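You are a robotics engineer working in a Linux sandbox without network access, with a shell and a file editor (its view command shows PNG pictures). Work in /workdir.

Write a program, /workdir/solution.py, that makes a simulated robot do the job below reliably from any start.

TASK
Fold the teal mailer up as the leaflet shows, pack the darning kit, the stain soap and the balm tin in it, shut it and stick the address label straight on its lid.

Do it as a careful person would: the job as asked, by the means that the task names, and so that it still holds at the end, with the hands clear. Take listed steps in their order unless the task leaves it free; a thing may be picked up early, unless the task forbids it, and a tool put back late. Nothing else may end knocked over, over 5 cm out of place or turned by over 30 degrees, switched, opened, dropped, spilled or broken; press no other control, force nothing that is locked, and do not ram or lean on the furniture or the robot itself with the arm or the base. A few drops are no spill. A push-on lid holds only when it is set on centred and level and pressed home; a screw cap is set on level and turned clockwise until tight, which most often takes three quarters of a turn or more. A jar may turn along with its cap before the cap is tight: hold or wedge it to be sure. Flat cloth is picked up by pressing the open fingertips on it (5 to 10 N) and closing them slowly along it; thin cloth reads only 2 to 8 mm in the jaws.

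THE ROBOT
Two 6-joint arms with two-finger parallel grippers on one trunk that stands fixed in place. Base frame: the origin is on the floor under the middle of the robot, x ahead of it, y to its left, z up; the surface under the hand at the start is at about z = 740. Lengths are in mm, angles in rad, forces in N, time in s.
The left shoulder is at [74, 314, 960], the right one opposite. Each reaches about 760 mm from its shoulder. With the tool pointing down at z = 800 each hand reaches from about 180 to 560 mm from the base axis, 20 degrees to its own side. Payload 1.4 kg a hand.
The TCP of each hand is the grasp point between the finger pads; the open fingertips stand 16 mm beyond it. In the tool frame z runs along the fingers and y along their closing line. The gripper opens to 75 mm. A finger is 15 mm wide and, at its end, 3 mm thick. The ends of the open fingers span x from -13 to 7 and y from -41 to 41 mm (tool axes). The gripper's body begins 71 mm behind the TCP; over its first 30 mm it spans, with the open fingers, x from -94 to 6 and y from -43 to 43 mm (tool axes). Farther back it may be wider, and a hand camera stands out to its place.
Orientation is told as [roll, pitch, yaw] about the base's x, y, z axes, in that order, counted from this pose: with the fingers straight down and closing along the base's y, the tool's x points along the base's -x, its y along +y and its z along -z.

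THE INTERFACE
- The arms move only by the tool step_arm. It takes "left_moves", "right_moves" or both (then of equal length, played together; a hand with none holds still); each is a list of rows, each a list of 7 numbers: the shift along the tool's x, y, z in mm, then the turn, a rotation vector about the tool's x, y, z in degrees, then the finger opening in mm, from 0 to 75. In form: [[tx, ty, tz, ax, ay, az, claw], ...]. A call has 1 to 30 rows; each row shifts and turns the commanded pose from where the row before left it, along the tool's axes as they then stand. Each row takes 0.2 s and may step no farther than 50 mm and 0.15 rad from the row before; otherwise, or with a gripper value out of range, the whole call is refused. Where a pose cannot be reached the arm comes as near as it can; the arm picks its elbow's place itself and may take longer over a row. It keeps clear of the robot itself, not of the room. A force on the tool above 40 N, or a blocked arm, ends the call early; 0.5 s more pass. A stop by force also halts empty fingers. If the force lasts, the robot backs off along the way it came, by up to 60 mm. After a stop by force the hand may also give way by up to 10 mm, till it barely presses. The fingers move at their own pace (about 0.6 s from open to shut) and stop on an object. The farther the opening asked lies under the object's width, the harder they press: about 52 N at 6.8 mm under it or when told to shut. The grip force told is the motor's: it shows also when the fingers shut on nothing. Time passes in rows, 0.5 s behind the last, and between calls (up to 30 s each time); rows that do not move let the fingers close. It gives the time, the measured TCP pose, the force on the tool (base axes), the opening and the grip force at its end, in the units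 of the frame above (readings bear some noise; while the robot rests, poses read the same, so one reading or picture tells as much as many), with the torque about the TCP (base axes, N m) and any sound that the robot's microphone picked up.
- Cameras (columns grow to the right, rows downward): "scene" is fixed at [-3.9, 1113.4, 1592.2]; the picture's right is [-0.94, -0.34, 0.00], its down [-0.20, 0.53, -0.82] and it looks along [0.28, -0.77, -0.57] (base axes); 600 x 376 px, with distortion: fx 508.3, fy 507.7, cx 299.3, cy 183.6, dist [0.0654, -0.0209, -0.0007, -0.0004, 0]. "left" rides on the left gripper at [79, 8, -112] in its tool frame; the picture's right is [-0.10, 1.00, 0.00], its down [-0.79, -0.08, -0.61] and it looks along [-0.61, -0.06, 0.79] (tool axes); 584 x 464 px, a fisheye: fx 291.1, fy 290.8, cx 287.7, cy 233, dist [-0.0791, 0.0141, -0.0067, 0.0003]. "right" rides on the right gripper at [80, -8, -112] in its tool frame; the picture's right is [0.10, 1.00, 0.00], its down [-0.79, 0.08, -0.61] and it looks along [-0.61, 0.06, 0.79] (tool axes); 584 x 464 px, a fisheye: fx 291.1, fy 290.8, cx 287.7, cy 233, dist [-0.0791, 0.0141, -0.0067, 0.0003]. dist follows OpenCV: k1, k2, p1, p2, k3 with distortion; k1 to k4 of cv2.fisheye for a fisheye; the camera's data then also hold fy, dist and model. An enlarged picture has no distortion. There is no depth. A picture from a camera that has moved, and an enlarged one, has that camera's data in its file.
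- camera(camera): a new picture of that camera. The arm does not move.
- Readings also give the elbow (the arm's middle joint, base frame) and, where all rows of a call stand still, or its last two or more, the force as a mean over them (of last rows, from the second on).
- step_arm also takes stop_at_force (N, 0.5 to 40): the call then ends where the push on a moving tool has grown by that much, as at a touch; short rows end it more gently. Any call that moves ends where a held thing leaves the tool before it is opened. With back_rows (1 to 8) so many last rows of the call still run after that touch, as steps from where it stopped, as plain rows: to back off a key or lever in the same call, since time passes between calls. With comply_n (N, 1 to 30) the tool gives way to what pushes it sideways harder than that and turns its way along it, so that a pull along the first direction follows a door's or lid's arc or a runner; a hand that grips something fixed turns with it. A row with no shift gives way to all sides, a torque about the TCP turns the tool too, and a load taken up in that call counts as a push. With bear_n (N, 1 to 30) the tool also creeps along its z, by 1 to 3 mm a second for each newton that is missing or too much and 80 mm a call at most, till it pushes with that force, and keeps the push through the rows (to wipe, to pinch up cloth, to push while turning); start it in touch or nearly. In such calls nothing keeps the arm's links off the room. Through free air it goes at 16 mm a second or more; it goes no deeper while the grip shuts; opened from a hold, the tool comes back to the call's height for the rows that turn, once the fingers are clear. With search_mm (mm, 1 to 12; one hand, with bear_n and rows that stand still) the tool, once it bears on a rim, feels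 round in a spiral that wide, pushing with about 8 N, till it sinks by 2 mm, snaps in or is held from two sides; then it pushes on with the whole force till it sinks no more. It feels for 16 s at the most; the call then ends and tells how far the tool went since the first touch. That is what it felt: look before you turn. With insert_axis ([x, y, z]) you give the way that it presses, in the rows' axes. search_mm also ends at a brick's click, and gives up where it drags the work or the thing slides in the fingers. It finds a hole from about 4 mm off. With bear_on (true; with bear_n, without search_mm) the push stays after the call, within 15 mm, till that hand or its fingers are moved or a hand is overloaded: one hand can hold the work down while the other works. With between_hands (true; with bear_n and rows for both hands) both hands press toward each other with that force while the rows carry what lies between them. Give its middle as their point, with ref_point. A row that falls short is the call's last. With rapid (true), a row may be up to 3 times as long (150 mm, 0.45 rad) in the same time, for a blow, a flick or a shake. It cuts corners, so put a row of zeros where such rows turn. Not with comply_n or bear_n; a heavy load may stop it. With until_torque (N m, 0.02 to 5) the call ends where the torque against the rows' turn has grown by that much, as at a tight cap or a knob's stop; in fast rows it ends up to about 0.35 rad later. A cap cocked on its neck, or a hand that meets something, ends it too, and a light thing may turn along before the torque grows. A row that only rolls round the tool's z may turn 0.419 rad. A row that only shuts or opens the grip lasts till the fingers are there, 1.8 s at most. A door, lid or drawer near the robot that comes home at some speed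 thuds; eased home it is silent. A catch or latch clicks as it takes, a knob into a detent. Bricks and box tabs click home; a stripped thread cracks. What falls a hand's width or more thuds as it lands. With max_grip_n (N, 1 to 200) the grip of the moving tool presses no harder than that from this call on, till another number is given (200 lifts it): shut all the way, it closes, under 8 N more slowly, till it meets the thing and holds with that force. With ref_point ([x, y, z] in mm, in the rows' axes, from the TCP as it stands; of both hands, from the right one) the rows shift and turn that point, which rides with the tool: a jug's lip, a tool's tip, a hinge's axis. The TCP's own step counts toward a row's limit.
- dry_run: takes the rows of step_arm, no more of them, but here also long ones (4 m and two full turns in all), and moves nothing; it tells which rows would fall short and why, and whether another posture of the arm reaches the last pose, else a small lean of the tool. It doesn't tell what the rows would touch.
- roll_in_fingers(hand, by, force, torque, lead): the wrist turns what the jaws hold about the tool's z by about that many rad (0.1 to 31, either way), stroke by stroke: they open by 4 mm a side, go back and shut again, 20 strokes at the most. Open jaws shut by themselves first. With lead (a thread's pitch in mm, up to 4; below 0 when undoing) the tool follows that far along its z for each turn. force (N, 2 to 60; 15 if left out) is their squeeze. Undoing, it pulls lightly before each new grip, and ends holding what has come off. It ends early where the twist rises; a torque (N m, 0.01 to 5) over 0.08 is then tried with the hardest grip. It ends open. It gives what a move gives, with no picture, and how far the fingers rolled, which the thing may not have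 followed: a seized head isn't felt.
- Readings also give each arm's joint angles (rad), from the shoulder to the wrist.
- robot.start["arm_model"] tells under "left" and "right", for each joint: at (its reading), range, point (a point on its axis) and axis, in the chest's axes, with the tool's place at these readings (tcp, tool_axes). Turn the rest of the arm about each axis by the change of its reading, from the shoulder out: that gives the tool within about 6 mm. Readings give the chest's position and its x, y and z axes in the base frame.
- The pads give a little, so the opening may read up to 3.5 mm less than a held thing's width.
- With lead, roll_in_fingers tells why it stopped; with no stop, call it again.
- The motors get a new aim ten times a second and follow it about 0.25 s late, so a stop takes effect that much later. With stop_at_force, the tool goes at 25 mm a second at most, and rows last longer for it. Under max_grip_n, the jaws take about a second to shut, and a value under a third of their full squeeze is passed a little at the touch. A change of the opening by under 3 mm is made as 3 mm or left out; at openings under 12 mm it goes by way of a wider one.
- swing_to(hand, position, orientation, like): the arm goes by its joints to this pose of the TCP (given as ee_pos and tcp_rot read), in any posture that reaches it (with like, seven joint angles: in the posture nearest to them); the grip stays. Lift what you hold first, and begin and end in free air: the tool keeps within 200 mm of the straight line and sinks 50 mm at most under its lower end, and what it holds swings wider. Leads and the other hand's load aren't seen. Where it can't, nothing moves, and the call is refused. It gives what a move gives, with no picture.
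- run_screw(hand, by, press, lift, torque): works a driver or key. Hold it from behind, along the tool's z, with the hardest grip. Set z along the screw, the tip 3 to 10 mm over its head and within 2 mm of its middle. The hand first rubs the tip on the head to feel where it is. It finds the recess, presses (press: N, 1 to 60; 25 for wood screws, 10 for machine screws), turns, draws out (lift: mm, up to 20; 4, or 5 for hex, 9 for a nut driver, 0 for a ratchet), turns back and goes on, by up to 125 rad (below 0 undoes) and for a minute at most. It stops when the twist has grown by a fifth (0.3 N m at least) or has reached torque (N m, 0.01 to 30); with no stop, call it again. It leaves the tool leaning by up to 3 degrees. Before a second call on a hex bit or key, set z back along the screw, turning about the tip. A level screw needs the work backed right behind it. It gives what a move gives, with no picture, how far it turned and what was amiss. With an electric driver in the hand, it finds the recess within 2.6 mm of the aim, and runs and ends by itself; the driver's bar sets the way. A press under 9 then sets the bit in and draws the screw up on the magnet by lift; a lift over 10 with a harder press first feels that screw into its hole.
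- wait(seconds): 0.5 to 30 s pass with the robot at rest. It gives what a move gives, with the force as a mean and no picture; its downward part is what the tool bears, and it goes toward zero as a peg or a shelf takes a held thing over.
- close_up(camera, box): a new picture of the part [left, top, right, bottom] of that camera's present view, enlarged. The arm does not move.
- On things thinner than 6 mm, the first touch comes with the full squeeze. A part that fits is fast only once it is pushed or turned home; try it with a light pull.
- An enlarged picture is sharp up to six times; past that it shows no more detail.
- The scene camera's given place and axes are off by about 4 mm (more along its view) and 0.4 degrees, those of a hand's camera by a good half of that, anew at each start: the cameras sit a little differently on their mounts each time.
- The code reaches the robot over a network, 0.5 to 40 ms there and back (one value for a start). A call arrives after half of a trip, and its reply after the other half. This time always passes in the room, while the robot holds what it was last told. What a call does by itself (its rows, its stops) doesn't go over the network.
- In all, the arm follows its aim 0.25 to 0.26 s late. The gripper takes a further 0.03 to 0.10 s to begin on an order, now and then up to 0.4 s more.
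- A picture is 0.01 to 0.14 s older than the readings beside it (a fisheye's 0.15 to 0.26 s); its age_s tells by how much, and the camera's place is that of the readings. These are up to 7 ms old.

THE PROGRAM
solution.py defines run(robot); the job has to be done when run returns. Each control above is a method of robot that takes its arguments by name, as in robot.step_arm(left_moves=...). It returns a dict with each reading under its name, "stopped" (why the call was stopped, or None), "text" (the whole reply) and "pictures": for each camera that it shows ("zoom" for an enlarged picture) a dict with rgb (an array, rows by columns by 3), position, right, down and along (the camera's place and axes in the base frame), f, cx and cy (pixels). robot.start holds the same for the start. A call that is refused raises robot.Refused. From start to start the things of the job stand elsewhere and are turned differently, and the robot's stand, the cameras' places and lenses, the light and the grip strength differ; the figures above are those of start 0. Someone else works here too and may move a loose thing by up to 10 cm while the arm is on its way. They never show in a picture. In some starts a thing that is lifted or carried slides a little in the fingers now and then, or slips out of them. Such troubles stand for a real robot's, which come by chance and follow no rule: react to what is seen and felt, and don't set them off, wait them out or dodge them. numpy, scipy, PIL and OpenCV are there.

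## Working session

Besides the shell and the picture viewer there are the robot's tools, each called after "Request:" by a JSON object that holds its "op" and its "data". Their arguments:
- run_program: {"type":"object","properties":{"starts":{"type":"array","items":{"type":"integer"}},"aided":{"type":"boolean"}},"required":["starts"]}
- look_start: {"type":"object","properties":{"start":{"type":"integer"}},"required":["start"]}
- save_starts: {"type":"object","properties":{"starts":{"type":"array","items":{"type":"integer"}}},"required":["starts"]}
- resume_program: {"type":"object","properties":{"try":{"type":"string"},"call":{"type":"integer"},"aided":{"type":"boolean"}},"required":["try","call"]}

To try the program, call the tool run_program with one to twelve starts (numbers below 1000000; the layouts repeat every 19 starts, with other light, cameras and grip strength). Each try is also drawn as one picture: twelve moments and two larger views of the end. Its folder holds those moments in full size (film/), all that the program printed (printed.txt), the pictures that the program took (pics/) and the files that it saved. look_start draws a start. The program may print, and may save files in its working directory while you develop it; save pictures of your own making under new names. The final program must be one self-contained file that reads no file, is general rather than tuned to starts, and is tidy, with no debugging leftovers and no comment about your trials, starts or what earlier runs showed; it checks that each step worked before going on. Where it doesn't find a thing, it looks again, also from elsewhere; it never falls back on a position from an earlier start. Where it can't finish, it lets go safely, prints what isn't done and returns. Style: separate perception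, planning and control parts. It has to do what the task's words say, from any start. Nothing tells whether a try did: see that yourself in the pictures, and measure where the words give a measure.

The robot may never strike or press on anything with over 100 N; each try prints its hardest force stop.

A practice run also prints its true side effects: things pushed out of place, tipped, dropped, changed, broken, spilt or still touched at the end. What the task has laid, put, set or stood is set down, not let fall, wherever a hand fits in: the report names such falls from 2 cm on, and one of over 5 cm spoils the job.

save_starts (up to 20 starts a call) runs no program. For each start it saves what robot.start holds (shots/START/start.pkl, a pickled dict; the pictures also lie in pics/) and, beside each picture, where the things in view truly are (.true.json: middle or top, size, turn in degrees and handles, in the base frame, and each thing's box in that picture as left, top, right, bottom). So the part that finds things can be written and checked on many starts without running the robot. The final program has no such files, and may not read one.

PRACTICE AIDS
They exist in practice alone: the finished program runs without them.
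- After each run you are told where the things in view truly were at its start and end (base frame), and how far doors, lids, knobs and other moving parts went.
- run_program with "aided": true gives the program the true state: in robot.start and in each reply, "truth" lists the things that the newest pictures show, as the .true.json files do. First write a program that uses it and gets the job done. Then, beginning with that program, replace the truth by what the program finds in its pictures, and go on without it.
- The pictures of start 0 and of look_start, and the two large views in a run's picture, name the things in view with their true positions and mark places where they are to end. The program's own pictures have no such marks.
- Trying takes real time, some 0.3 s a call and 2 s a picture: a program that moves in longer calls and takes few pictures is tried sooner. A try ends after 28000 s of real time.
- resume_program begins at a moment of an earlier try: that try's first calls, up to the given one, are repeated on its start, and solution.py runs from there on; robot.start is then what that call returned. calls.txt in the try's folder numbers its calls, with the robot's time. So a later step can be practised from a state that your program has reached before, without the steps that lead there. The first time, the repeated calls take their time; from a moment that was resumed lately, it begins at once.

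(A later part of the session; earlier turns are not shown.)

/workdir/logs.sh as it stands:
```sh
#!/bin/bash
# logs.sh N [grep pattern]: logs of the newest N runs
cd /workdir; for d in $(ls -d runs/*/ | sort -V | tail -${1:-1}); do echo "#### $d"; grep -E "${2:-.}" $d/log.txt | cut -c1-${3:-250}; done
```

```bash
cd /workdir; ./logs.sh 102 '^==|FAIL|STOP|heard|calib|far' 170
```

```text
#### runs/007_start9/
#### runs/008_start9/
#### runs/009_start9/
#### runs/010_start9/
#### runs/011_start9/
#### runs/012_start9/
   STOP None ["right hand out of reach, approached as far as the arm can: row 3 (row 3: the arm would meet the robot's body; short by 15.0 mm and 0.0 rad)"]
   STOP None ["right hand out of reach, approached as far as the arm can: row 1 (row 1: the arm would meet the robot's body; short by 10.0 mm and 0.0 rad)"]
#### runs/013_start9/
   STOP stopped in row 7 (left hand): the force on the tool passed its limit at 40 N (the readings are from after the stop); the commanded pose is now the measured one []
#### runs/014_start9/
#### runs/015_start9/
#### runs/016_start9/
#### runs/017_start9/
#### runs/018_start9/
#### runs/019_start9/
   STOP stopped in row 3 (left hand): the force on the tool passed its limit at 40 N (the readings are from after the stop); the commanded pose is now the measured one []
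#### runs/020_start9/
#### runs/021_start9/
#### runs/022_start9/
== wing t=28.7 [333.0, 8.0, 741.0] 12 t0 lw=0.5
== back90 t=35.5 [333.0, 8.0, 741.0] 12 t0 
#### runs/023_start9/
#### runs/024_start9/
== wing t=28.7 [345.0, -1.0, 741.0] 13 t0 B=5.7 L=2 lw=9.3 rbe=1.3 rfe=1.3 ro=0.6 rt=0.8
== back125 t=37.2 [346.0, -1.0, 741.0] 12 t0 B=29.9 rbe=1.3 rfe=1.3 ro=0.5 rt=0.8
#### runs/025_start9/
== wing t=28.8 [346.0, 0.0, 741.0] 13 t0 B=5.8 L=2.1 lw=9.4 rbe=1.3 rfe=1.3 ro=0.7 rt=0.8
== back125 t=37.6 [346.0, -7.0, 741.0] 14 t0 B=120 L=1.6 lw=9.1 rbe=1.2 rfe=1.2 rt=0.8 tuck flap=-3.1
#### runs/026_start9/
#### runs/027_start9/
#### runs/028_start9/
== leaning t=40.9 [388.0, -29.0, 743.0] 3 t1 L=9.9 lfe=1 lo=0.8 lw=2.6 ri=0.6 rt=0.8
== ironed t=71.8 [377.0, -25.0, 743.0] 5 t1 B=74.3 L=-0.9 lbe=-1.2 lw=1.6 rbe=-1.2 ri=0.6 rt=0.8
#### runs/029_start9/
== back done t=76.3 [434.0, 5.0, 742.0] -10 t0 B=100.5 L=2.4 lbe=-1.2 lo=0.6 lw=1.9 rfe=1.1 ri=0.6 rt=0.8
== leans t=88.1 [432.0, 0.0, 752.0] 29 t9 F=1 L=0.9 lfe=1.3 lw=5.7 rfe=1.1 rt=0.6
#### runs/030_start9/
== front done t=135.8 [437.0, 0.0, 741.0] 31 t0 B=74.7 F=1.1 L=0.7 lfe=1.2 lo=0.5 lw=5.7 rfe=1
#### runs/031_start9/
== handed t=95.7 [427.0, 8.0, 771.0] 36 t27 F=15 L=-0.4 lbe=0.3 lfe=1.2 lw=4.7 rfe=1.1 ri=0.6 ro=0.5 rt=0.8
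== front 85 t=106.6 [435.0, 10.0, 741.0] 35 t0 B=66.3 F=77.6 lbe=0.3 lfe=1.2 lo=0.4 lt=0.4 lw=4.7 rfe=1.1 ro=0.7
   STOP None ['right hand out of reach, approached as far as the arm can: row 10 (row 10: the arm would meet the other arm; short by 3.0 mm and 0.0 rad)']
   STOP None ['right hand out of reach, approached as far as the arm can: row 1 (row 1: the arm would meet the other arm; short by 8.0 mm and 0.035 rad)']
   STOP None ['right hand out of reach, approached as far as the arm can: row 3 (row 3: the arm would meet the other arm; short by 9.0 mm and 0.0 rad)']
== front done t=142.0 [445.0, 13.0, 741.0] 40 t0 B=66.4 F=90.4 lfe=1.2 lt=0.4 rfe=1.1 rt=0.7
#### runs/032_start9/
== held t=114.1 [399.0, 8.0, 741.0] -6 t0 B=66.3 F=89.7 L=-0.5 lfe=1.2 rbe=-1.2 rfe=1.1 ri=0.6 ro=0.7 rt=0.8
== front ear t=141.8 [399.0, 8.0, 741.0] -6 t0 B=66.3 F=89.7 lfe=81.5 lt=0.4 rbe=-1.2 rfe=1.1 ri=0.6 ro=0.7 rt=0.8
== back ear t=170.2 [398.0, -1.0, 741.0] -10 t0 B=75.2 F=91.3 lfe=81.4 lt=0.3 lw=25.7 rbe=-1.2 rfe=1.1 ro=0.3 rt=0.7
#### runs/033_start9/
== flap scooped t=182.3 [398.0, -1.0, 741.0] -10 t0 B=75.2 F=91.4 lbe=69.3 lfe=81.4 li=0.8 lt=0.7 rfe=1.1 ro=0.3 rt=0.7
== rolled t=194.0 [398.0, -1.0, 741.0] -10 t0 B=75.2 F=91.4 lbe=69.3 lfe=81.4 li=0.8 lt=0.7 lw=25.7 rfe=1.1 ro=0.3 rt=0.7
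#### runs/034_start9/
#### runs/035_start9/
== presented t=180.1 [385.0, 3.0, 741.0] -7 t0 B=75.1 F=91.5 lbe=69.3 lfe=81.8 li=7.7 lo=6.8 lt=8.6 lw=25.7 rfe=1.1 ro=0.7
== rolled t=191.9 [385.0, 3.0, 741.0] -7 t0 B=70.2 F=91.7 lbe=91.7 lfe=90 li=95.5 lo=90.4 lt=18.3 lw=25.7 rfe=1.1 ro=0.7
#### runs/036_start9/
== front done t=140.2 [416.0, 45.0, 741.0] 2 t0 B=67.6 F=63.8 L=-0.7 lfe=1.2 lt=0.3 lw=4.7 rfe=1.1
== front ear t=167.8 [416.0, 45.0, 741.0] 2 t0 B=67.6 F=53.3 lfe=1.2 lt=0.3 rbe=-1.2 rfe=86.9 ri=0.5 rt=0.6
== back ear t=195.4 [416.0, 45.0, 741.0] 2 t0 B=63.5 F=53.3 lfe=1.2 lt=0.3 rbe=80.8 rfe=86.9 ri=0.5 rt=0.6
#### runs/037_start9/
== both t=179.1 [398.0, -1.0, 741.0] -10 t0 B=75.2 F=91.6 lbe=69.3 lfe=87.3 lt=0.3 lw=25.7 rfe=1.1 ro=0.3
== let go t=183.2 [397.0, -2.0, 742.0] -11 t0 B=75.1 F=91.6 lbe=69.3 lfe=87.3 lt=0.3 lw=25.7 rfe=1.1 ri=0.6
   STOP stopped in row 18 (right hand): the force on the tool passed its limit at 41 N (the readings are from after the stop); the commanded pose is now the measured one 
   STOP stopped in row 5 (right hand): the force on the tool passed its limit at 40 N (the readings are from after the stop); the commanded pose is now the measured one [
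== back ear t=208.9 [401.0, -1.0, 742.0] -10 t0 F=90.4 lbe=69.2 lfe=88.7 lt=0.3 rbe=-1.2 ri=0.6 rt=0.7 rw=-0.4
#### runs/038_start9/
== front 85 t=96.9 [423.0, 5.0, 741.0] 37 t0 B=70.9 F=76 L=2 lbe=0.3 lw=-2.4 rbe=-1.2 rfe=1.1 ro=0.5 rt=0.8
== front done t=121.1 [423.0, 3.0, 742.0] 37 t1 B=69 F=80 L=4 lbe=0.3 lo=0.5 lw=-2.6 rfe=-1.1 rt=0.8
#### runs/039_start9/
== placed t=131.1 [392.0, 69.0, 743.0] -4 t1 B=78.4 L=12 lbe=0.3 lo=0.8 lw=-1.3 rfe=-1.1 ri=0.6 rt=0.8
   STOP None ["right hand out of reach, approached as far as the arm can: row 8 (row 8: the arm would meet the robot's body; short by 5.0 mm and 0.0 rad)"]
   STOP None ["right hand out of reach, approached as far as the arm can: row 2 (row 2: the arm would meet the robot's body; short by 14.0 mm and 0.0 rad)"]
== front ear t=148.4 [399.0, 72.0, 744.0] -2 t2 B=77.6 L=13.3 lbe=0.3 lw=-2.6 rbe=-1.2 rfe=3.3 ri=1.2 ro=-2.1 rt=1.1
== back ear t=169.5 [402.0, 80.0, 748.0] -1 t6 L=39.1 lbe=0.3 lw=-4.4 rbe=53.2 rfe=3.3 ri=1.2 rt=1.1 rw=34.7
#### runs/040_start9/
== held t=133.5 [410.0, 13.0, 742.0] -5 t0 B=69.6 F=88.1 L=0.3 rbe=-1.2 rfe=-1.1 ri=0.6 ro=0.3 rt=0.8
== front ear t=154.2 [410.0, 13.0, 742.0] -6 t0 F=87.9 lbe=0.3 lfe=88 lt=0.4 rbe=-1.2 rfe=-1.1 rt=0.8
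== back ear t=176.1 [414.0, 9.0, 742.0] -8 t0 F=87.9 lbe=79.6 lfe=85.5 lt=0.4 lw=2.2 rfe=-1.1 rt=0.7
== both t=187.0 [416.0, 10.0, 741.0] -7 t0 B=74.8 F=80.3 lbe=89.1 lfe=87.2 lt=0.4 lw=2.1 rfe=-1.1 ri=0.6
#### runs/041_start9/
== both t=192.0 [414.0, 9.0, 742.0] -8 t0 B=71 F=88.5 lbe=90.3 lfe=86.2 lt=0.4 lw=2.1 rfe=-1.1 ri=0.6
#### runs/042_start9/
== held t=188.9 [419.0, 47.0, 743.0] 2 t1 B=70.3 F=85.8 lbe=79.6 lfe=85.5 lo=1 lt=0.4 rfe=-1.1 ri=0.6 rt=0.7
== front ear t=210.2 [419.0, 50.0, 742.0] 2 t0 F=85.9 lbe=79.6 lfe=85.5 lo=0.7 lt=0.3 rbe=-1.2 rfe=93.1 ri=0.6 rt=0.7
== back ear t=232.1 [422.0, 54.0, 742.0] 4 t0 F=86.1 lbe=79.5 lfe=85.5 lo=0.6 lt=0.3 rbe=81.5 rfe=93.1 ri=0.6 rt=0.7
== ear held t=239.5 [421.0, 54.0, 741.0] 4 t0 B=89.6 F=86.1 lbe=79.5 lfe=85.5 lo=0.6 rbe=90 rfe=93 rt=0.7 rw=1.4
== ready t=243.4 [422.0, 54.0, 742.0] 3 t0 B=89.7 F=75.9 rbe=89.8 rfe=93 ri=0.6 rt=0.7 rw=1.4
#### runs/043_start9/
== presented t=253.6 [422.0, 55.0, 744.0] 4 t1 lbe=79.5 lfe=74.1 li=5.4 lo=12 lt=6 rbe=90.2 rfe=92.9 ro=1.3 rt=1.2 rw=1.1
== straddled t=264.0 [434.0, 57.0, 741.0] -9 t0 B=91.5 F=76.2 lfe=98.1 li=25 rbe=78.6 rfe=92.7 ri=1.1 rt=1.1 rw=-6.4
== locked t=271.0 [442.0, 64.0, 741.0] -12 t0 lfe=16.2 li=8.6 lo=10.2 lt=27.9 rbe=74.4 rfe=92.6 ri=1.1 rt=1.1 rw=-8.5
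#### runs/044_start9/
== straddled t=263.9 [410.0, 27.0, 741.0] 8 t0 B=88.7 F=66.8 lbe=87.3 lfe=89.6 li=35 lo=62.8 lt=66.6 rbe=98.4 rfe=92.7 rt=1
== locked t=270.6 [423.0, 62.0, 741.0] -1 t0 F=75.2 lbe=88.9 lfe=88.4 li=30.6 lo=79.4 lt=63.6 rbe=84.8 rfe=92.7 rt=1 rw=-0.7
#### runs/045_start9/
== straddled t=264.1 [422.0, 55.0, 743.0] 4 t1 B=89.9 F=75.9 lbe=79.7 lfe=74.1 lo=2.1 rbe=90.6 rfe=92.9 ri=1.3 ro=0.8 rt=1.2 rw=1.1
== locked t=271.4 [429.0, 60.0, 742.0] 0 t0 B=90.4 lfe=12.1 li=-1 lo=2.3 lt=31.9 rbe=85.7 rfe=92.9 ri=1.2 ro=0.6 rt=1.2 rw=-0.9
#### runs/046_start9/
== straddled t=267.7 [412.0, 48.0, 741.0] 10 t0 B=89.5 F=76.4 lbe=90 lfe=98.7 li=17.8 lo=90.4 lt=62.5 rbe=95.7 rfe=92.9 ro=0.7 rt=1.2
== locked t=275.0 [420.0, 72.0, 741.0] 0 t0 F=85.2 lbe=89.5 lfe=89.5 li=67.9 lo=89.2 lt=94.8 rbe=84 rfe=92.8 rt=1.1 rw=-2.6
#### runs/047_start9/
== raised t=260.4 [418.0, 52.0, 743.0] 6 t1 B=88.9 F=75.8 li=1.4 lt=6.8 rbe=92.8 rfe=92.9 ri=1.3 ro=1 rt=1.2 rw=1.1
== trapped t=275.7 [425.0, 38.0, 741.0] 6 t0 B=90.7 F=80.2 lbe=90 lfe=99 li=10.9 lo=90.4 lt=73.3 rbe=95 rfe=92.8 ro=0.4 rt=1.2
== pinched t=285.1 [438.0, 60.0, 741.0] -5 t0 F=62.4 lbe=88.4 lfe=87.7 lo=48.7 lt=36.9 rbe=81.7 rfe=92.7 ri=1.1 rt=1.1 rw=-3.8
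== open t=288.2 [438.0, 60.0, 741.0] -5 t0 F=63.8 lbe=88.4 lfe=70.3 li=28 lo=46.3 lt=35.9 rbe=81.8 rfe=92.7 rt=1.1 rw=-3.9
#### runs/048_start9/
== presented t=184.4 [401.0, 13.0, 742.0] -6 t0 F=89.9 lbe=79.6 lfe=85.5 li=6.3 lo=14.4 lt=7.1 lw=2.2 rfe=-1.1 ro=0.7 rt=1.2
== raised t=191.3 [400.0, 13.0, 742.0] -6 t0 B=70.3 F=90 li=1.4 lo=40.7 lt=1.3 rbe=-1.2 rfe=-1.1 ri=1.3 ro=0.7 rt=1.2
== pinched t=212.2 [401.0, 13.0, 741.0] -6 t0 F=89.9 lbe=89.6 lfe=89.6 li=112.1 lo=89.9 lt=11.8 lw=2.1 rfe=-1.1 ro=0.7 rt=1.2
== open t=222.6 [401.0, 13.0, 741.0] -6 t0 B=76.6 F=89.9 lbe=89.4 lfe=89.5 li=109.5 lo=89.3 lt=27 rfe=-1.1 ro=0.7 rt=1.2
#### runs/049_start9/
== placed t=113.1 [447.0, 51.0, 741.0] 8 t0 B=70.9 F=76.7 lw=2.3 rbe=-1.2 rfe=1.1 rt=0.4
#### runs/050_start9/
== placed t=133.0 [406.0, 58.0, 741.0] 5 t0 F=86.6 lbe=0.3 lt=0.3 lw=-0.3 rbe=-1.2 rfe=-1.1 ri=0.6 rt=0.7
#### runs/051_start9/
== placed t=133.1 [407.0, 57.0, 742.0] 10 t0 F=86.6 lbe=0.3 lt=0.3 lw=-0.3 rbe=-1.2 rfe=-1.1 ri=0.6 rt=0.7
== back held t=142.7 [407.0, 57.0, 741.0] 10 t0 B=87.4 F=86.4 L=-0.4 lbe=0.8 lt=0.3 lw=-0.3 rfe=-1.1 rt=0.7
== front ear t=164.5 [423.0, 64.0, 745.0] 14 t2 B=88.2 L=-0.4 lbe=-1.3 lo=1.8 lt=0.7 lw=-0.3 rfe=9.3 ri=1.2 ro=-2.1 rt=1.1
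== back ear t=184.0 [422.0, 67.0, 745.0] 13 t2 B=88.2 lbe=-0.3 lo=1.9 lt=0.7 lw=-0.3 rbe=58.2 ri=1.2 ro=-2.1 rt=0.9 rw=-1.5
#### runs/052_start9/
== held t=139.2 [402.0, 48.0, 744.0] 8 t2 B=70.1 F=88.6 lbe=0.3 lfe=-1.1 lo=1.5 lt=0.4 rfe=-1.1 ri=0.5 rt=0.6
== front ear t=157.3 [401.0, 49.0, 743.0] 7 t1 F=88.6 lbe=0.3 lfe=-1.1 lo=1 lt=0.4 rbe=-1.2 rfe=90.6 ri=0.5 rt=0.6
== back ear t=177.1 [403.0, 55.0, 742.0] 8 t0 F=88.8 lfe=-1.1 lo=0.7 lt=0.4 rbe=78.2 rfe=90.6 ri=0.5 rt=0.6 rw=1.3
== back held t=191.7 [405.0, 54.0, 743.0] 9 t1 B=87 lo=0.7 lt=0.4 lw=-0.3 rbe=78.1 ri=0.5 rt=0.6 rw=1.3
#### runs/053_start9/
== presented t=201.1 [404.0, 51.0, 745.0] 10 t2 B=90.1 lo=2 lt=1.2 lw=-0.3 rbe=78.7 rfe=90.5 ri=8.4 ro=12.2 rt=9.4
== raised t=208.0 [403.0, 52.0, 745.0] 9 t2 B=89.9 lfe=-1.1 li=1.3 lo=1.9 lt=1.2 lw=0.8 ri=1.4 rt=1.3
   STOP stopped in row 3 (right hand): the held thing left the tool; the commanded pose is now the measured one []
== pinched t=225.8 [404.0, 52.0, 742.0] 9 t0 B=90.5 F=83.1 lo=0.6 lw=0.8 rbe=89.9 rfe=90 ri=113.2 ro=90.3 rt=66.8
== open t=235.3 [404.0, 52.0, 742.0] 9 t0 B=90.5 F=82.8 lo=0.6 lw=0.8 rbe=89.5 rfe=89.3 ri=97.1 ro=88.7 rt=59
#### runs/054_start9/
== a t=238.2 [403.0, 49.0, 742.0] 10 t0 B=90.1 F=82.6 lbe=-1 lo=0.5 lw=0.8 rbe=89.5 rfe=89.2 ri=94.2 ro=88.1 rt=54.2
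== b t=249.8 [405.0, 52.0, 742.0] 10 t0 B=90.4 F=82.7 lo=0.6 lw=0.8 rbe=89.4 rfe=89.1 ri=88.4 ro=87.3 rt=52.6
#### runs/055_start9/
== pinched t=224.7 [440.0, 50.0, 741.0] 26 t0 B=90.4 F=81.9 lbe=-18.9 rbe=89.4 rfe=88.9 ri=79.3 ro=87 rt=57.5
== open t=233.9 [437.0, 51.0, 741.0] 24 t0 B=90.7 F=78.9 lbe=-17.3 rbe=89.5 rfe=89 ri=68.4 ro=87.6 rt=57.1
#### runs/056_start9/
== front done t=122.7 [423.0, 3.0, 743.0] 37 t1 B=68.9 F=94.2 L=4.2 lbe=0.3 lo=0.7 lt=0.4 lw=-2.6 rfe=-43.2 rt=0.8
#### runs/057_start9/
== back done t=78.8 [420.0, 2.0, 744.0] 23 t1 B=105 L=0.5 lbe=-44.1 lo=1.4 lw=2.2 rfe=1.1 rt=0.8
== free t=81.6 [419.0, 1.0, 741.0] 24 t0 B=94.8 lbe=-44.1 lo=0.3 lw=5.3 rfe=1 rt=0.5
#### runs/058_start9/
== front 88 t=94.5 [422.0, 2.0, 746.0] 34 t2 B=89.8 F=1.1 L=-0.8 lbe=-42.7 lo=2.4 lw=0.6 rfe=1.1 rt=0.8
== held t=102.3 [422.0, 2.0, 742.0] 34 t0 B=89.8 F=1 lbe=-42.7 lfe=1.3 lt=0.8 lw=5.6 rfe=0.9 rt=0.4
   STOP None ["left hand out of reach, approached as far as the arm can: row 13 (row 13: the arm would meet the robot's body; short by 16.0 mm and 0.0 rad)"]
   STOP None ["left hand out of reach, approached as far as the arm can: row 1 (row 1: the arm would meet the robot's body; short by 12.0 mm and 0.0 rad)"]
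   STOP None ["left hand out of reach, approached as far as the arm can: row 1 (row 1: the arm would meet the robot's body; short by 19.0 mm and 0.0 rad)"]
== front ear t=115.5 [422.0, 2.0, 742.0] 34 t0 B=89.8 F=1 lbe=-42.7 lfe=1.3 li=0.6 lt=0.8 lw=5.6 rfe=0.9
   STOP None ["left hand out of reach, approached as far as the arm can: row 1 (row 1: the arm would meet the robot's body; short by 27.0 mm and 0.07 rad)"]
   STOP None ["left hand out of reach, approached as far as the arm can: row 1 (row 1: the arm would meet the robot's body; short by 13.0 mm and 0.035 rad)"]
   STOP None ["left hand out of reach, approached as far as the arm can: row 1 (row 1: the arm would meet the robot's body; short by 14.0 mm and 0.035 rad)"]
   STOP None ["left hand out of reach, approached as far as the arm can: row 1 (row 1: the arm would meet the robot's body; short by 13.0 mm and 0.035 rad)"]
   STOP None ["left hand out of reach, approached as far as the arm can: row 1 (row 1: the arm would meet the robot's body; short by 12.0 mm and 0.035 rad)"]
#### runs/059_start9/
   STOP None ['right hand out of reach, approached as far as the arm can: row 19 (row 19: joint 6 at its end (1 is at the shoulder); short by 6.0 mm and 0.07 rad)']
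#### runs/060_start9/
   STOP None ['right hand out of reach, approached as far as the arm can: row 17 (row 17: joint 6 at its end (1 is at the shoulder); short by 2.0 mm and 0.052 rad)']
== front 88 t=100.5 [421.0, 10.0, 742.0] 35 t0 B=90.4 F=84.9 L=-1.6 lbe=-32.4 rbe=-35.1 rfe=1.1 rt=0.8
== held t=108.5 [409.0, 9.0, 742.0] -5 t0 B=89 F=87 L=-0.6 lw=5.5 rbe=-35.2 rfe=1.1 ri=0.6 rt=0.7
== front ear t=127.2 [410.0, 9.0, 741.0] -6 t0 F=86.9 lbe=-32.6 lfe=91.3 lw=5.5 rfe=1.1 rt=0.7
== back ear t=151.7 [414.0, 3.0, 742.0] -9 t0 F=87 lbe=73.2 lfe=85.6 lw=12 rfe=1.1 rt=0.7
#### runs/061_start9/
== presented t=160.5 [404.0, 10.0, 742.0] -6 t0 F=88 lbe=73.1 lfe=85.6 li=6.7 lo=17.1 lt=7.6 lw=12 rfe=1.1 ro=0.7 rt=1.2
== raised t=167.2 [404.0, 10.0, 742.0] -6 t0 B=81.7 F=88 li=1.4 lt=1.3 lw=12 rbe=-35.1 rfe=1.1 ri=1.3 ro=0.7 rt=1.2
== pinched t=183.8 [405.0, 9.0, 741.0] -6 t0 F=87.6 lbe=89.6 lfe=89.6 li=108.1 lo=89.9 lt=72 lw=12 rfe=1.1 ro=0.6 rt=1.2
== open t=188.4 [405.0, 9.0, 741.0] -6 t0 F=87.7 lbe=89.6 lfe=89.6 li=106.2 lo=89.8 lt=72.9 lw=12 rfe=1.1 ro=0.6 rt=1.2
#### runs/062_start9/
    ['heard: click, click']
== home t=200.2 [405.0, 9.0, 742.0] -6 t0 F=87.9 lbe=89.6 lfe=89.6 li=86.4 lo=89.6 lt=93 lw=12 rfe=1.1 ro=0.6 rt=1.2
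#### runs/063_start9/
== swapped t=210.2 [401.0, 53.0, 743.0] 7 t1 B=88.1 F=87.9 L=-0.6 lbe=89.6 lfe=89.6 li=87.4 lo=89.6 lt=93 lw=12 rfe=1.1
== front ear t=230.5 [401.0, 53.0, 743.0] 7 t1 F=87.8 lbe=89.6 lfe=89.6 li=87.4 lo=89.6 lt=93 rfe=90.8 ri=1.2 ro=0.5 rt=1.2
< truncated lines 176-302 >
...6 rbe-34
#### runs/092_start9/
== 7 raise_flap('left',) call 126 t=280 TRUE 414,-10,-10 t0 F85 lfe93 lbe70 lw6
== 8 roll_wall('left',) call 134 t=299 TRUE 401,-8,-9 t0 F88 B81 lw6 rbe-34
== 9 lock_wall('left',) call 138 t=313 TRUE 401,-9,-8 t0 F87 lfe90 lbe90 lw6 lo90 lt67 li113
    heard: click, click _move:42<lock_wall:2027<_run_code:88<_run_module_as_main:203
== 10 change_hands call 163 t=366 TRUE 401,-9,-8 t0 F88 lfe90 lbe90 lw6 lo90 lt85 li94
== 11 fold_ears('right',) call 172 t=384 TRUE 400,54,12 t2 F88 B88 lfe90 lbe90 lw6 lo90 lt85 li95
== 12 raise_flap('right',) call 189 t=436 TRUE 402,62,14 t1 F88 lfe90 lbe90 lw6 lo90 lt86 li95 rfe78
== 13 roll_wall('right',) call 198 t=454 TRUE 396,66,13 t1 F87 B88 lfe90 lbe90 lw6 lo90 lt86 li95
   STOP call 204 stopped in row 1 (right hand): the held thing left the tool; the commanded pose is now the measured one [] _move:42<pinch:1710<_pinch:30<roll_wall:2006<_
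== 14 lock_wall('right',) call 205 t=472 TRUE 397,68,14 t0 lfe90 lbe90 lo90 lt86 li95 rfe90 rbe90 ro90 rt77 ri104
    heard: click, click _move:42<lock_wall:2018<_run_code:88<_run_module_as_main:203
== END call 217 t=495 cpu 4 TRUE 397,68,13 t0 lfe90 lbe90 lo90 lt86 li95 rfe90 ro90 rt89 ri90
#### runs/093_start9/
== 15 pack call 217 t=495 TRUE 397,68,13 t0 lfe90 lbe90 lo90 lt86 li95 rfe90 ro90 rt89 ri90
    heard: crack _move:42<put:2112<pack_item:2163<pack:2179<_run_code:88<_run_module_as
== 16 crease_tuck call 257 t=586 TRUE 384,88,-5 t0 F89 B89 lfe90 lt84 li95 rfe90 ro90 rt89 ri90
   STOP call 269 stopped in row 8 (right hand): the held thing left the tool; the commanded pose is now the measured one [] _move:42<follow:1699<twist:2200<crease_tuck:22
== 17 fold_wings call 276 t=624 TRUE 404,10,1 t0 F89 B89 lfe90 lbe90 lw6 lo90 lt85 li96 ri90
== 18 shut_lid call 304 t=697 TRUE 395,20,-0 t0 B90 T46 lw103 lt84 rbe90 rw172 ro90 rt89 ri90
   STOP call 312 stopped in row 5 (left hand): the held thing left the tool; the commanded pose is now the measured one [] _move:42<shut_lid:2252<_run_code:88<_run_module
FAIL Trouble('the lid does not stay shut') [('shut_lid', 2264)] call 326 TRUE 422,29,-4 t0 F91 L54 T51 lfe90 lbe90 lw102 lo90 lt84 li96 rw103
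#### runs/094_start9/
== 18 shut_lid call 304 t=697 TRUE 395,20,-0 t0 B90 T46 lw103 lt84 rfe90 rw172 ro90 rt89 ri90
   STOP call 312 stopped in row 5 (left hand): the held thing left the tool; the commanded pose is now the measured one [] _move:42<shut_lid:2254<_run_code:88<_run_module
   STOP call 315 stopped in row 5 (left hand): the held thing left the tool; the commanded pose is now the measured one [] _move:42<follow:1699<shut_lid:2256<_run_code:88
FAIL Trouble('the lid does not stay shut') [('shut_lid', 2266)] call 327 TRUE 426,28,-4 t0 F91 B91 L54 T51 lw102 lo90 lt84 li96 rw103 rt89
#### runs/095_start9/
== 18 shut_lid call 304 t=697 TRUE 395,20,-0 t0 B90 T46 lw103 lo90 lt84 rw172 ro90 rt89 ri90
FAIL Trouble('the lid does not stay shut') [('shut_lid', 2275)] call 327 TRUE 424,31,-9 t0 F90 B91 L89 T90 lfe90 lw102 lo90 lt84 li96 rt89
#### runs/096_start9/
== 18 shut_lid call 304 t=697 TRUE 395,20,-0 t0 B90 T46 lw103 lo90 lt84 rw172 ro90 rt89 ri90
FAIL Trouble('the lid does not stay shut') [('shut_lid', 2305), ('press_lid', 2319)] call 337 TRUE 397,32,-3 t0 F89 B91 L92 T88 lw102 lo90 lt84 li95 rw103 rt89
#### runs/097_start9/
== 18 shut_lid call 304 t=697 TRUE 395,20,-0 t0 B90 T46 lw103 lo90 lt84 rw172 ro90 rt89 ri90
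== 19 stick_label call 323 t=746 TRUE 397,32,-3 t0 F89 B91 L92 T88 lfe90 lw102 lo90 lt84 li95 rt89
FAIL Trouble('the left hand finds no place to look from') [('stick_label', 2362), ('label_in_hand', 2345), ('view_from', 1779)] call 335 TRUE 397,32,-3 t0 F89 B91 L92 T88
#### runs/098_start9/
== 19 stick_label call 323 t=746 TRUE 397,32,-3 t0 F89 B91 L92 T88 lw102 lo90 lt84 li95 rw103 rt89
== 20 smooth_label call 346 t=794 TRUE 397,31,-3 t0 F89 B91 L91 T88 lw102 lo90 lt84 li96 rw103 rt89
== END call 362 t=823 cpu 2 TRUE 397,31,-3 t0 lw102 lo90 lt84 li96 rfe90 rw103 ro90 rt89 ri90
#### runs/099_start0/
== 0 survey call 0 t=0 TRUE 302,48,3 t0 
calib 21 worst [0.8 0.9 1.2] gauge [-1.7  3.4  0.5] -0
far 108 label [ 3.8  2.7 -0.5] -0 | [-2.7 -0.7  0. ] -1 | [-3.6 -1.5  0. ] -49 | [-2.4  1.   0. ] 2
== 1 make_room call 53 t=87 TRUE 300,51,3 t0 
== 2 drag_blank call 65 t=111 TRUE 300,51,3 t0 
== 3 grip_lid call 75 t=129 TRUE 296,27,4 t0 
== 4 crease_back_wall call 96 t=169 TRUE 298,19,1 t0 B82 L8 lw6
== 5 raise_front_wall call 113 t=219 TRUE 399,2,28 t0 B104 lbe-44 lw4
== 6 fold_ears('left',) call 125 t=258 TRUE 418,9,-5 t0 F85 B91 rbe-32
== 7 raise_flap('left',) call 140 t=304 TRUE 420,7,-6 t0 F84 lfe95 lbe86 lw5
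== 8 roll_wall('left',) call 149 t=321 TRUE 412,5,-8 t0 F86 B81 lw9 rbe-32
== 9 lock_wall('left',) call 153 t=335 TRUE 412,5,-8 t0 F86 lfe90 lbe90 lw9 lo90 lt68 li112
    heard: click, click _move:42<lock_wall:2072<_run_code:88<_run_module_as_main:203
== 10 change_hands call 163 t=354 TRUE 412,5,-8 t0 F87 lfe90 lbe90 lw9 lo90 lt82 li97
   STOP call 172  ["left hand out of reach, approached as far as the arm can: row 10 (row 10: the arm would meet the robot's body; short by 15.0 mm and 0.052 rad)"] _move
FAIL Trouble('the left hand was stopped on its way') [('change_hands', 2099), ('carry', 2005), ('go', 1694), ('_move', 42), ('move', 1691)] call 172 TRUE 409,56,12 t1 F87
#### runs/099_start1/
== 0 survey call 0 t=0 TRUE 378,95,9 t0 
calib 21 worst [0.8 0.8 1.1] gauge [-4.3  2.   0.5] -0
far 158 label [-0.2  0.9 -0.5] 2 | [ 2.1 -0.3  0. ] 1 | [1.  1.1 0. ] -43 | [ 1.7 -0.2  0. ] 0
== 1 make_room call 55 t=95 TRUE 373,96,9 t0 
== 2 drag_blank call 57 t=98 TRUE 373,96,9 t0 
== 3 grip_lid call 67 t=116 TRUE 333,51,12 t0 
== 4 crease_back_wall call 86 t=150 TRUE 335,46,9 t0 B82 L9 lw5
== 5 raise_front_wall call 103 t=200 TRUE 404,-2,27 t0 B104 lbe-43 lw6
== 6 fold_ears('left',) call 115 t=234 TRUE 411,8,-5 t0 F88 B91 rbe-34
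== 7 raise_flap('left',) call 130 t=280 TRUE 411,7,-5 t0 F87 lfe92 lbe90 lw6
== 8 roll_wall('left',) call 139 t=297 TRUE 407,1,-7 t0 F88 B86 lw14 rbe-34
== 9 lock_wall('left',) call 143 t=311 TRUE 407,1,-7 t0 F88 lfe90 lbe90 lw14 lo90 lt72 li108
   STOP call 146 stopped in row 1 (left hand): the held thing left the tool; the commanded pose is now the measured one [] _move:42<lock_wall:2071<_run_code:88<_run_modul
    heard: click, click _move:42<lock_wall:2076<_run_code:88<_run_module_as_main:203
== 10 change_hands call 157 t=337 TRUE 407,1,-7 t0 F88 lfe90 lbe90 lw13 lo90 lt87 li92
   STOP call 166  ["left hand out of reach, approached as far as the arm can: row 11 (row 11: the arm would meet the robot's body; short by 12.0 mm and 0.035 rad)"] _move
FAIL Trouble('the left hand was stopped on its way') [('change_hands', 2099), ('carry', 2005), ('go', 1694), ('_move', 42), ('move', 1691)] call 166 TRUE 407,65,14 t2 F88
#### runs/099_start2/
== 0 survey call 0 t=0 TRUE 359,-86,-20 t0 
   STOP call 39  ["right hand out of reach, approached as far as the arm can: row 12 (row 12: the arm would meet the robot's body; short by 3.0 mm and 0.035 rad)"] travel
FAIL Trouble('the right arm was stopped on its way') [('survey', 1881), ('calibrate', 1852), ('travel', 1737), ('swing', 1705)] call 39 TRUE 359,-86,-20 t0 
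#### runs/099_start9/
== 0 survey call 0 t=0 TRUE 436,37,-14 t0 
calib 21 worst [0.8 0.8 0.9] gauge [ 4.4 -1.6  0.5] -0
far 157 label [-2.1  2.5 -0.5] 0 | [0. 2. 0.] 0 | [-1.6 -3.7  0. ] 88 | [-0.8  2.6  0. ] -1
== 1 make_room call 53 t=90 TRUE 440,34,-14 t0 
== 2 drag_blank call 55 t=94 TRUE 440,34,-14 t0 
== 3 grip_lid call 65 t=114 TRUE 339,7,12 t0 
== 4 crease_back_wall call 86 t=153 TRUE 341,-5,13 t0 B80 L10 lw3
== 5 raise_front_wall call 103 t=203 TRUE 409,5,32 t0 B104 lbe-44 lw2
   STOP call 109 stopped in row 5 (right hand): the held thing left the tool; the commanded pose is now the measured one [] _move:42<pinch:1761<_pinch:30<raise_front_wall
== 6 fold_ears('left',) call 114 t=230 TRUE 408,11,-4 t0 F86 B90 rbe-34
== 7 raise_flap('left',) call 129 t=276 TRUE 411,4,-7 t0 F85 lfe92 lbe84 lw6
== 8 roll_wall('left',) call 138 t=294 TRUE 407,1,-8 t0 F86 B88 lw6 rbe-33
== 9 lock_wall('left',) call 142 t=307 TRUE 407,-1,-8 t0 F86 lfe90 lbe90 lw6 lo90 lt69 li111
    heard: click, click _move:42<lock_wall:2072<_run_code:88<_run_module_as_main:203
== 10 change_hands call 155 t=333 TRUE 406,-1,-8 t0 F87 lfe90 lbe90 lw6 lo90 lt89 li90
   STOP call 164  ["left hand out of reach, approached as far as the arm can: row 11 (row 11: the arm would meet the robot's body; short by 5.0 mm and 0.017 rad)"] _move:
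FAIL Trouble('the left hand was stopped on its way') [('change_hands', 2099), ('carry', 2005), ('go', 1694), ('_move', 42), ('move', 1691)] call 164 TRUE 401,63,14 t2 F87
#### runs/100_start9/
#### runs/101_start9/
e [175.3, 407.0, 800.5] [323.2, -288.2, 904.0] None ["left hand out of reach, approached as far as the arm can: row 2 (row 2: the arm would meet the robot's body; short b
#### runs/102_start0/
== 0 survey call 0 t=0 TRUE 302,48,3 t0 
   STOP call 17  ["left hand out of reach, approached as far as the arm can: row 10 (row 10: the arm would meet the robot's body; short by 7.0 mm and 0.105 rad)"] travel:
   STOP call 18  ["left hand out of reach, approached as far as the arm can: row 1 (row 1: the arm would meet the robot's body; short by 7.0 mm and 0.122 rad)"] travel:17
   STOP call 19  ["left hand out of reach, approached as far as the arm can: row 1 (row 1: the arm would meet the robot's body; short by 16.0 mm and 0.14 rad)"] travel:17
FAIL Stopped('the left arm was stopped on its way') [('survey', 1942), ('calibrate', 1913), ('travel', 1795), ('swing', 1760)] call 19 TRUE 302,48,3 t0 
#### runs/102_start1/
== 0 survey call 0 t=0 TRUE 378,95,9 t0 
calib 21 worst [0.9 1.  1.2] gauge [-4.6  1.9  0.5] -0
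far 175 label [-1.1 -0.  -0.5] 1 | [0.8 0.4 0. ] 1 | [1.  1.9 0. ] -43 | [ 1.6 -0.3  0. ] -0
== 1 make_room call 59 t=101 TRUE 373,96,9 t0 
== 2 drag_blank call 61 t=106 TRUE 373,96,9 t0 
== 3 grip_lid call 71 t=124 TRUE 334,50,12 t0 
== 4 crease_back_wall call 90 t=158 TRUE 335,42,11 t1 B80 L10 lw4
== 5 raise_front_wall call 107 t=208 TRUE 408,0,31 t0 B103 lbe-43 lw2
== 6 fold_ears('left',) call 120 t=248 TRUE 412,10,-5 t0 F86 B90 rbe-34
== 7 raise_flap('left',) call 135 t=294 TRUE 412,5,-8 t0 F85 lfe93 lbe90 lw5
== 8 roll_wall('left',) call 144 t=312 TRUE 405,-7,-8 t0 F87 B86 lw8 rbe-34
== 9 lock_wall('left',) call 148 t=325 TRUE 405,-9,-8 t0 F86 lfe90 lbe90 lw8 lo90 lt69 li111
    heard: click, click _move:42<lock_wall:2134<_run_code:88<_run_module_as_main:203
== 10 change_hands call 161 t=351 TRUE 404,-9,-8 t0 F88 lfe90 lbe90 lw8 lo90 lt88 li92
== 11 fold_ears('right',) call 171 t=370 TRUE 420,65,11 t2 F88 B88 lfe90 lbe90 lw8 lo90 lt88 li92
== 12 raise_flap('right',) call 186 t=415 TRUE 419,68,11 t2 F88 lfe90 lbe90 lo90 lt88 li92 rfe88
== 13 roll_wall('right',) call 197 t=435 TRUE 421,72,12 t1 F88 B88 lfe90 lbe90 lw8 lo90 lt89 li92
== 14 lock_wall('right',) call 203 t=453 TRUE 421,75,13 t0 lfe90 lbe90 lo90 lt89 li92 rfe90 rbe90 ro90 rt69 ri111
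    heard: click, click _move:42<lock_wall:2138<_run_code:88<_run_module_as_main:203
== 15 pack call 216 t=478 TRUE 420,75,12 t0 lfe90 lbe90 lo90 lt89 li91 rfe90 ro90 rt88 ri92
   STOP call 227 stopped in row 6 (left hand): the held thing left the tool; the commanded pose is now the measured one [] travel:1795<view_from:1840<inspect:1859<pack_it
    heard: thud travel:1795<view_from:1840<inspect:1859<pack_item:2273<pack:2291<_run_
   STOP call 271  ["left hand out of reach, approached as far as the arm can: row 1 (row 1: the arm can't take that pose from this posture; short by 0.0 mm and 0.052 rad)
FAIL Stopped('the left hand was stopped on its way') [('pack', 2291), ('pack_item', 2275), ('put', 2223), ('go', 1745), ('_move', 42), ('move', 1742)] call 271 TRUE 388,7
#### runs/102_start2/
== 0 survey call 0 t=0 TRUE 359,-86,-20 t0 
calib 20 worst [0.8 0.8 0.9] gauge [ 4.3 -0.6  0.5] -1
far 65 label [ 2.2  1.  -0.5] 1 | [2.8 3.2 0. ] 2 | [-4.   0.6  0. ] -26 | [2.4 3.6 0. ] 1
== 1 make_room call 53 t=89 TRUE 363,-88,-21 t0 
== 2 drag_blank call 65 t=116 TRUE 363,-88,-21 t0 
== 3 grip_lid call 75 t=137 TRUE 313,-24,1 t0 
== 4 crease_back_wall call 96 t=178 TRUE 316,-29,-1 t0 B80 L9 lw4
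== 5 raise_front_wall call 113 t=226 TRUE 410,6,30 t0 B104 lbe-43 lw2
   STOP call 121 stopped in row 5 (right hand): the held thing left the tool; the commanded pose is now the measured one [] _move:42<pinch:1822<_pinch:30<raise_front_wall
== 6 fold_ears('left',) call 127 t=260 TRUE 407,11,-7 t0 F88 B90 rbe-33
== 7 raise_flap('left',) call 142 t=306 TRUE 407,11,-7 t0 F88 lfe90 lbe90 lw6
== 8 roll_wall('left',) call 151 t=323 TRUE 408,8,-7 t0 F88 B83 lw17 rbe-34
== 9 lock_wall('left',) call 155 t=336 TRUE 408,8,-7 t0 F88 lfe90 lbe90 lw17 lo90 lt73 li107
    heard: click, click _move:42<lock_wall:2134<_run_code:88<_run_module_as_main:203
== 10 change_hands call 165 t=354 TRUE 408,8,-7 t0 F88 lfe90 lbe90 lw17 lo90 lt89 li91
== 11 fold_ears('right',) call 175 t=372 TRUE 420,1,6 t0 F88 B88 lfe90 lbe90 lw17 lo90 lt89 li91
== 12 raise_flap('right',) call 190 t=417 TRUE 420,1,6 t0 F88 lfe90 lbe90 lw17 lo90 lt89 li91 rfe90 rbe89
== 13 roll_wall('right',) call 201 t=437 TRUE 421,-6,6 t1 F88 lfe90 lbe90 lw17 lo90 lt89 li91
== 14 lock_wall('right',) call 207 t=455 TRUE 422,-4,6 t0 lfe90 lbe90 lo90 lt89 li91 rfe90 rbe90 ro90 rt72 ri108
    heard: click, click _move:42<lock_wall:2134<_run_code:88<_run_module_as_main:203
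== 15 pack call 217 t=474 TRUE 422,-4,6 t0 lfe90 lbe90 lo90 lt89 li91 rfe90 ro90 rt89 ri90
== 16 crease_tuck call 259 t=565 TRUE 388,71,-8 t0 F89 B90 lfe90 lt88 li91 rfe90 ro90 rt89 ri90
== 17 fold_wings call 281 t=608 TRUE 415,5,0 t0 F89 B89 lfe90 lbe90 lw17 lo90 lt89 li91 ri90
== 18 shut_lid call 309 t=681 TRUE 411,14,-1 t0 B90 T44 lw103 lt88 rbe90 rw172 ro90 rt89 ri90
== 19 stick_label call 328 t=730 TRUE 411,33,-4 t0 F89 B91 L91 T88 lfe90 lbe90 lw102 lo90 lt88 li91
== 20 smooth_label call 351 t=777 TRUE 409,33,-4 t0 F89 B91 L91 T89 lbe90 lw102 lo90 lt88 li91 rt89
== END call 367 t=806 cpu 27 TRUE 409,33,-4 t0 lfe90 lbe90 lw102 lo90 lt88 li91 rfe90 ro90 rt89
#### runs/102_start3/
== 0 survey call 0 t=0 TRUE 234,-29,-12 t0 
   STOP call 22  ["left hand out of reach, approached as far as the arm can: row 6 (row 6: the arm would meet the robot's body; short by 21.0 mm and 0.087 rad)"] travel:1
   STOP call 23  ["left hand out of reach, approached as far as the arm can: row 1 (row 1: the arm would meet the robot's body; short by 21.0 mm and 0.087 rad)"] travel:1
   STOP call 24  ["left hand out of reach, approached as far as the arm can: row 1 (row 1: the arm would meet the robot's body; short by 21.0 mm and 0.087 rad)"] travel:1
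FAIL Stopped('the left arm was stopped on its way') [('survey', 1942), ('calibrate', 1913), ('travel', 1795), ('swing', 1760)] call 24 TRUE 234,-29,-12 t0 grep: runs/007_start9//log.txt: No such file or directory
grep: runs/008_start9//log.txt: No such file or directory
```

```bash
cd /workdir
sed -n '/== 15/,$p' runs/102_start1/log.txt | cut -c1-220; sed -n '15,20p' runs/102_start0/calls.txt | cut -c1-200; ls runs/102_start0/pics | tail -4; cat runs/102_start0/pics/$(ls runs/102_start0/pics | grep left.json | tail -1) | head -c 600
```

```text
== 15 pack call 216 t=478 TRUE 420,75,12 t0 lfe90 lbe90 lo90 lt89 li91 rfe90 ro90 rt88 ri92
  item balm tin moved 3 err [-1.6  3.2  0. ] -43
   STOP call 227 stopped in row 6 (left hand): the held thing left the tool; the commanded pose is now the measured one [] travel:1795<view_from:1840<inspect:1859<pack_item:2273<pack:2291<_run_
    heard: thud travel:1795<view_from:1840<inspect:1859<pack_item:2273<pack:2291<_run_
  fit18 c229 v1 sup 0.95 n264 err [-0.4  1.2  0.4] 0 L-0~1/0 14<inspect:1865<pack_item:2273<pack:
  item balm tin moved 4 err [-2.3  2.4  0. ] -51
  fit19 c243 v1 sup 0.96 n240 err [-0.5 -0.9  0.7] 0 L-1~1/0 14<inspect:1865<pack_item:2273<pack:
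  item darning kit moved 2 err [2.7 0.4 0. ] 0
  fit20 c255 v1 sup 0.93 n272 err [-1.9  0.3  1. ] -1 L0~1/0 14<inspect:1865<pack_item:2273<pack:
  item stain soap moved 5 err [-2.4  1.9  0. ] -0
  fit21 c267 v1 sup 0.96 n248 err [-0.8 -0.8  0.7] -1 L-0~1/0 14<inspect:1865<pack_item:2273<pack:
   STOP call 271  ["left hand out of reach, approached as far as the arm can: row 1 (row 1: the arm can't take that pose from this posture; short by 0.0 mm and 0.052 rad)"] _move:42<put:2223<pack_item:2275<pack:2291<_run
FAIL Stopped('the left hand was stopped on its way') [('pack', 2291), ('pack_item', 2275), ('put', 2223), ('go', 1745), ('_move', 42), ('move', 1742)] call 271 TRUE 388,79,-4 t0 F89 B89 lo90 li91 rfe90 rbe90 ro90 rt88 ri
15 27.1 s step_arm
16 27.1 s camera
17 29.7 s step_arm
18 30.5 s step_arm
19 31.4 s step_arm
20 31.4 s close_up
026_left.json
026_left.png
027_right.json
027_right.png
{"position": [54.0, 124.3, 991.1], "right": [0.6735, 0.0108, 0.7391], "down": [-0.3698, -0.8608, 0.3495], "along": [0.64, -0.5087, -0.5758], "f": 291.1, "cx": 287.7, "cy": 233.0, "fy": 290.8, "dist": [-0.0791, 0.0141, -0.0067, 0.0003], "model": "fisheye", "age_s": 0.212}
```

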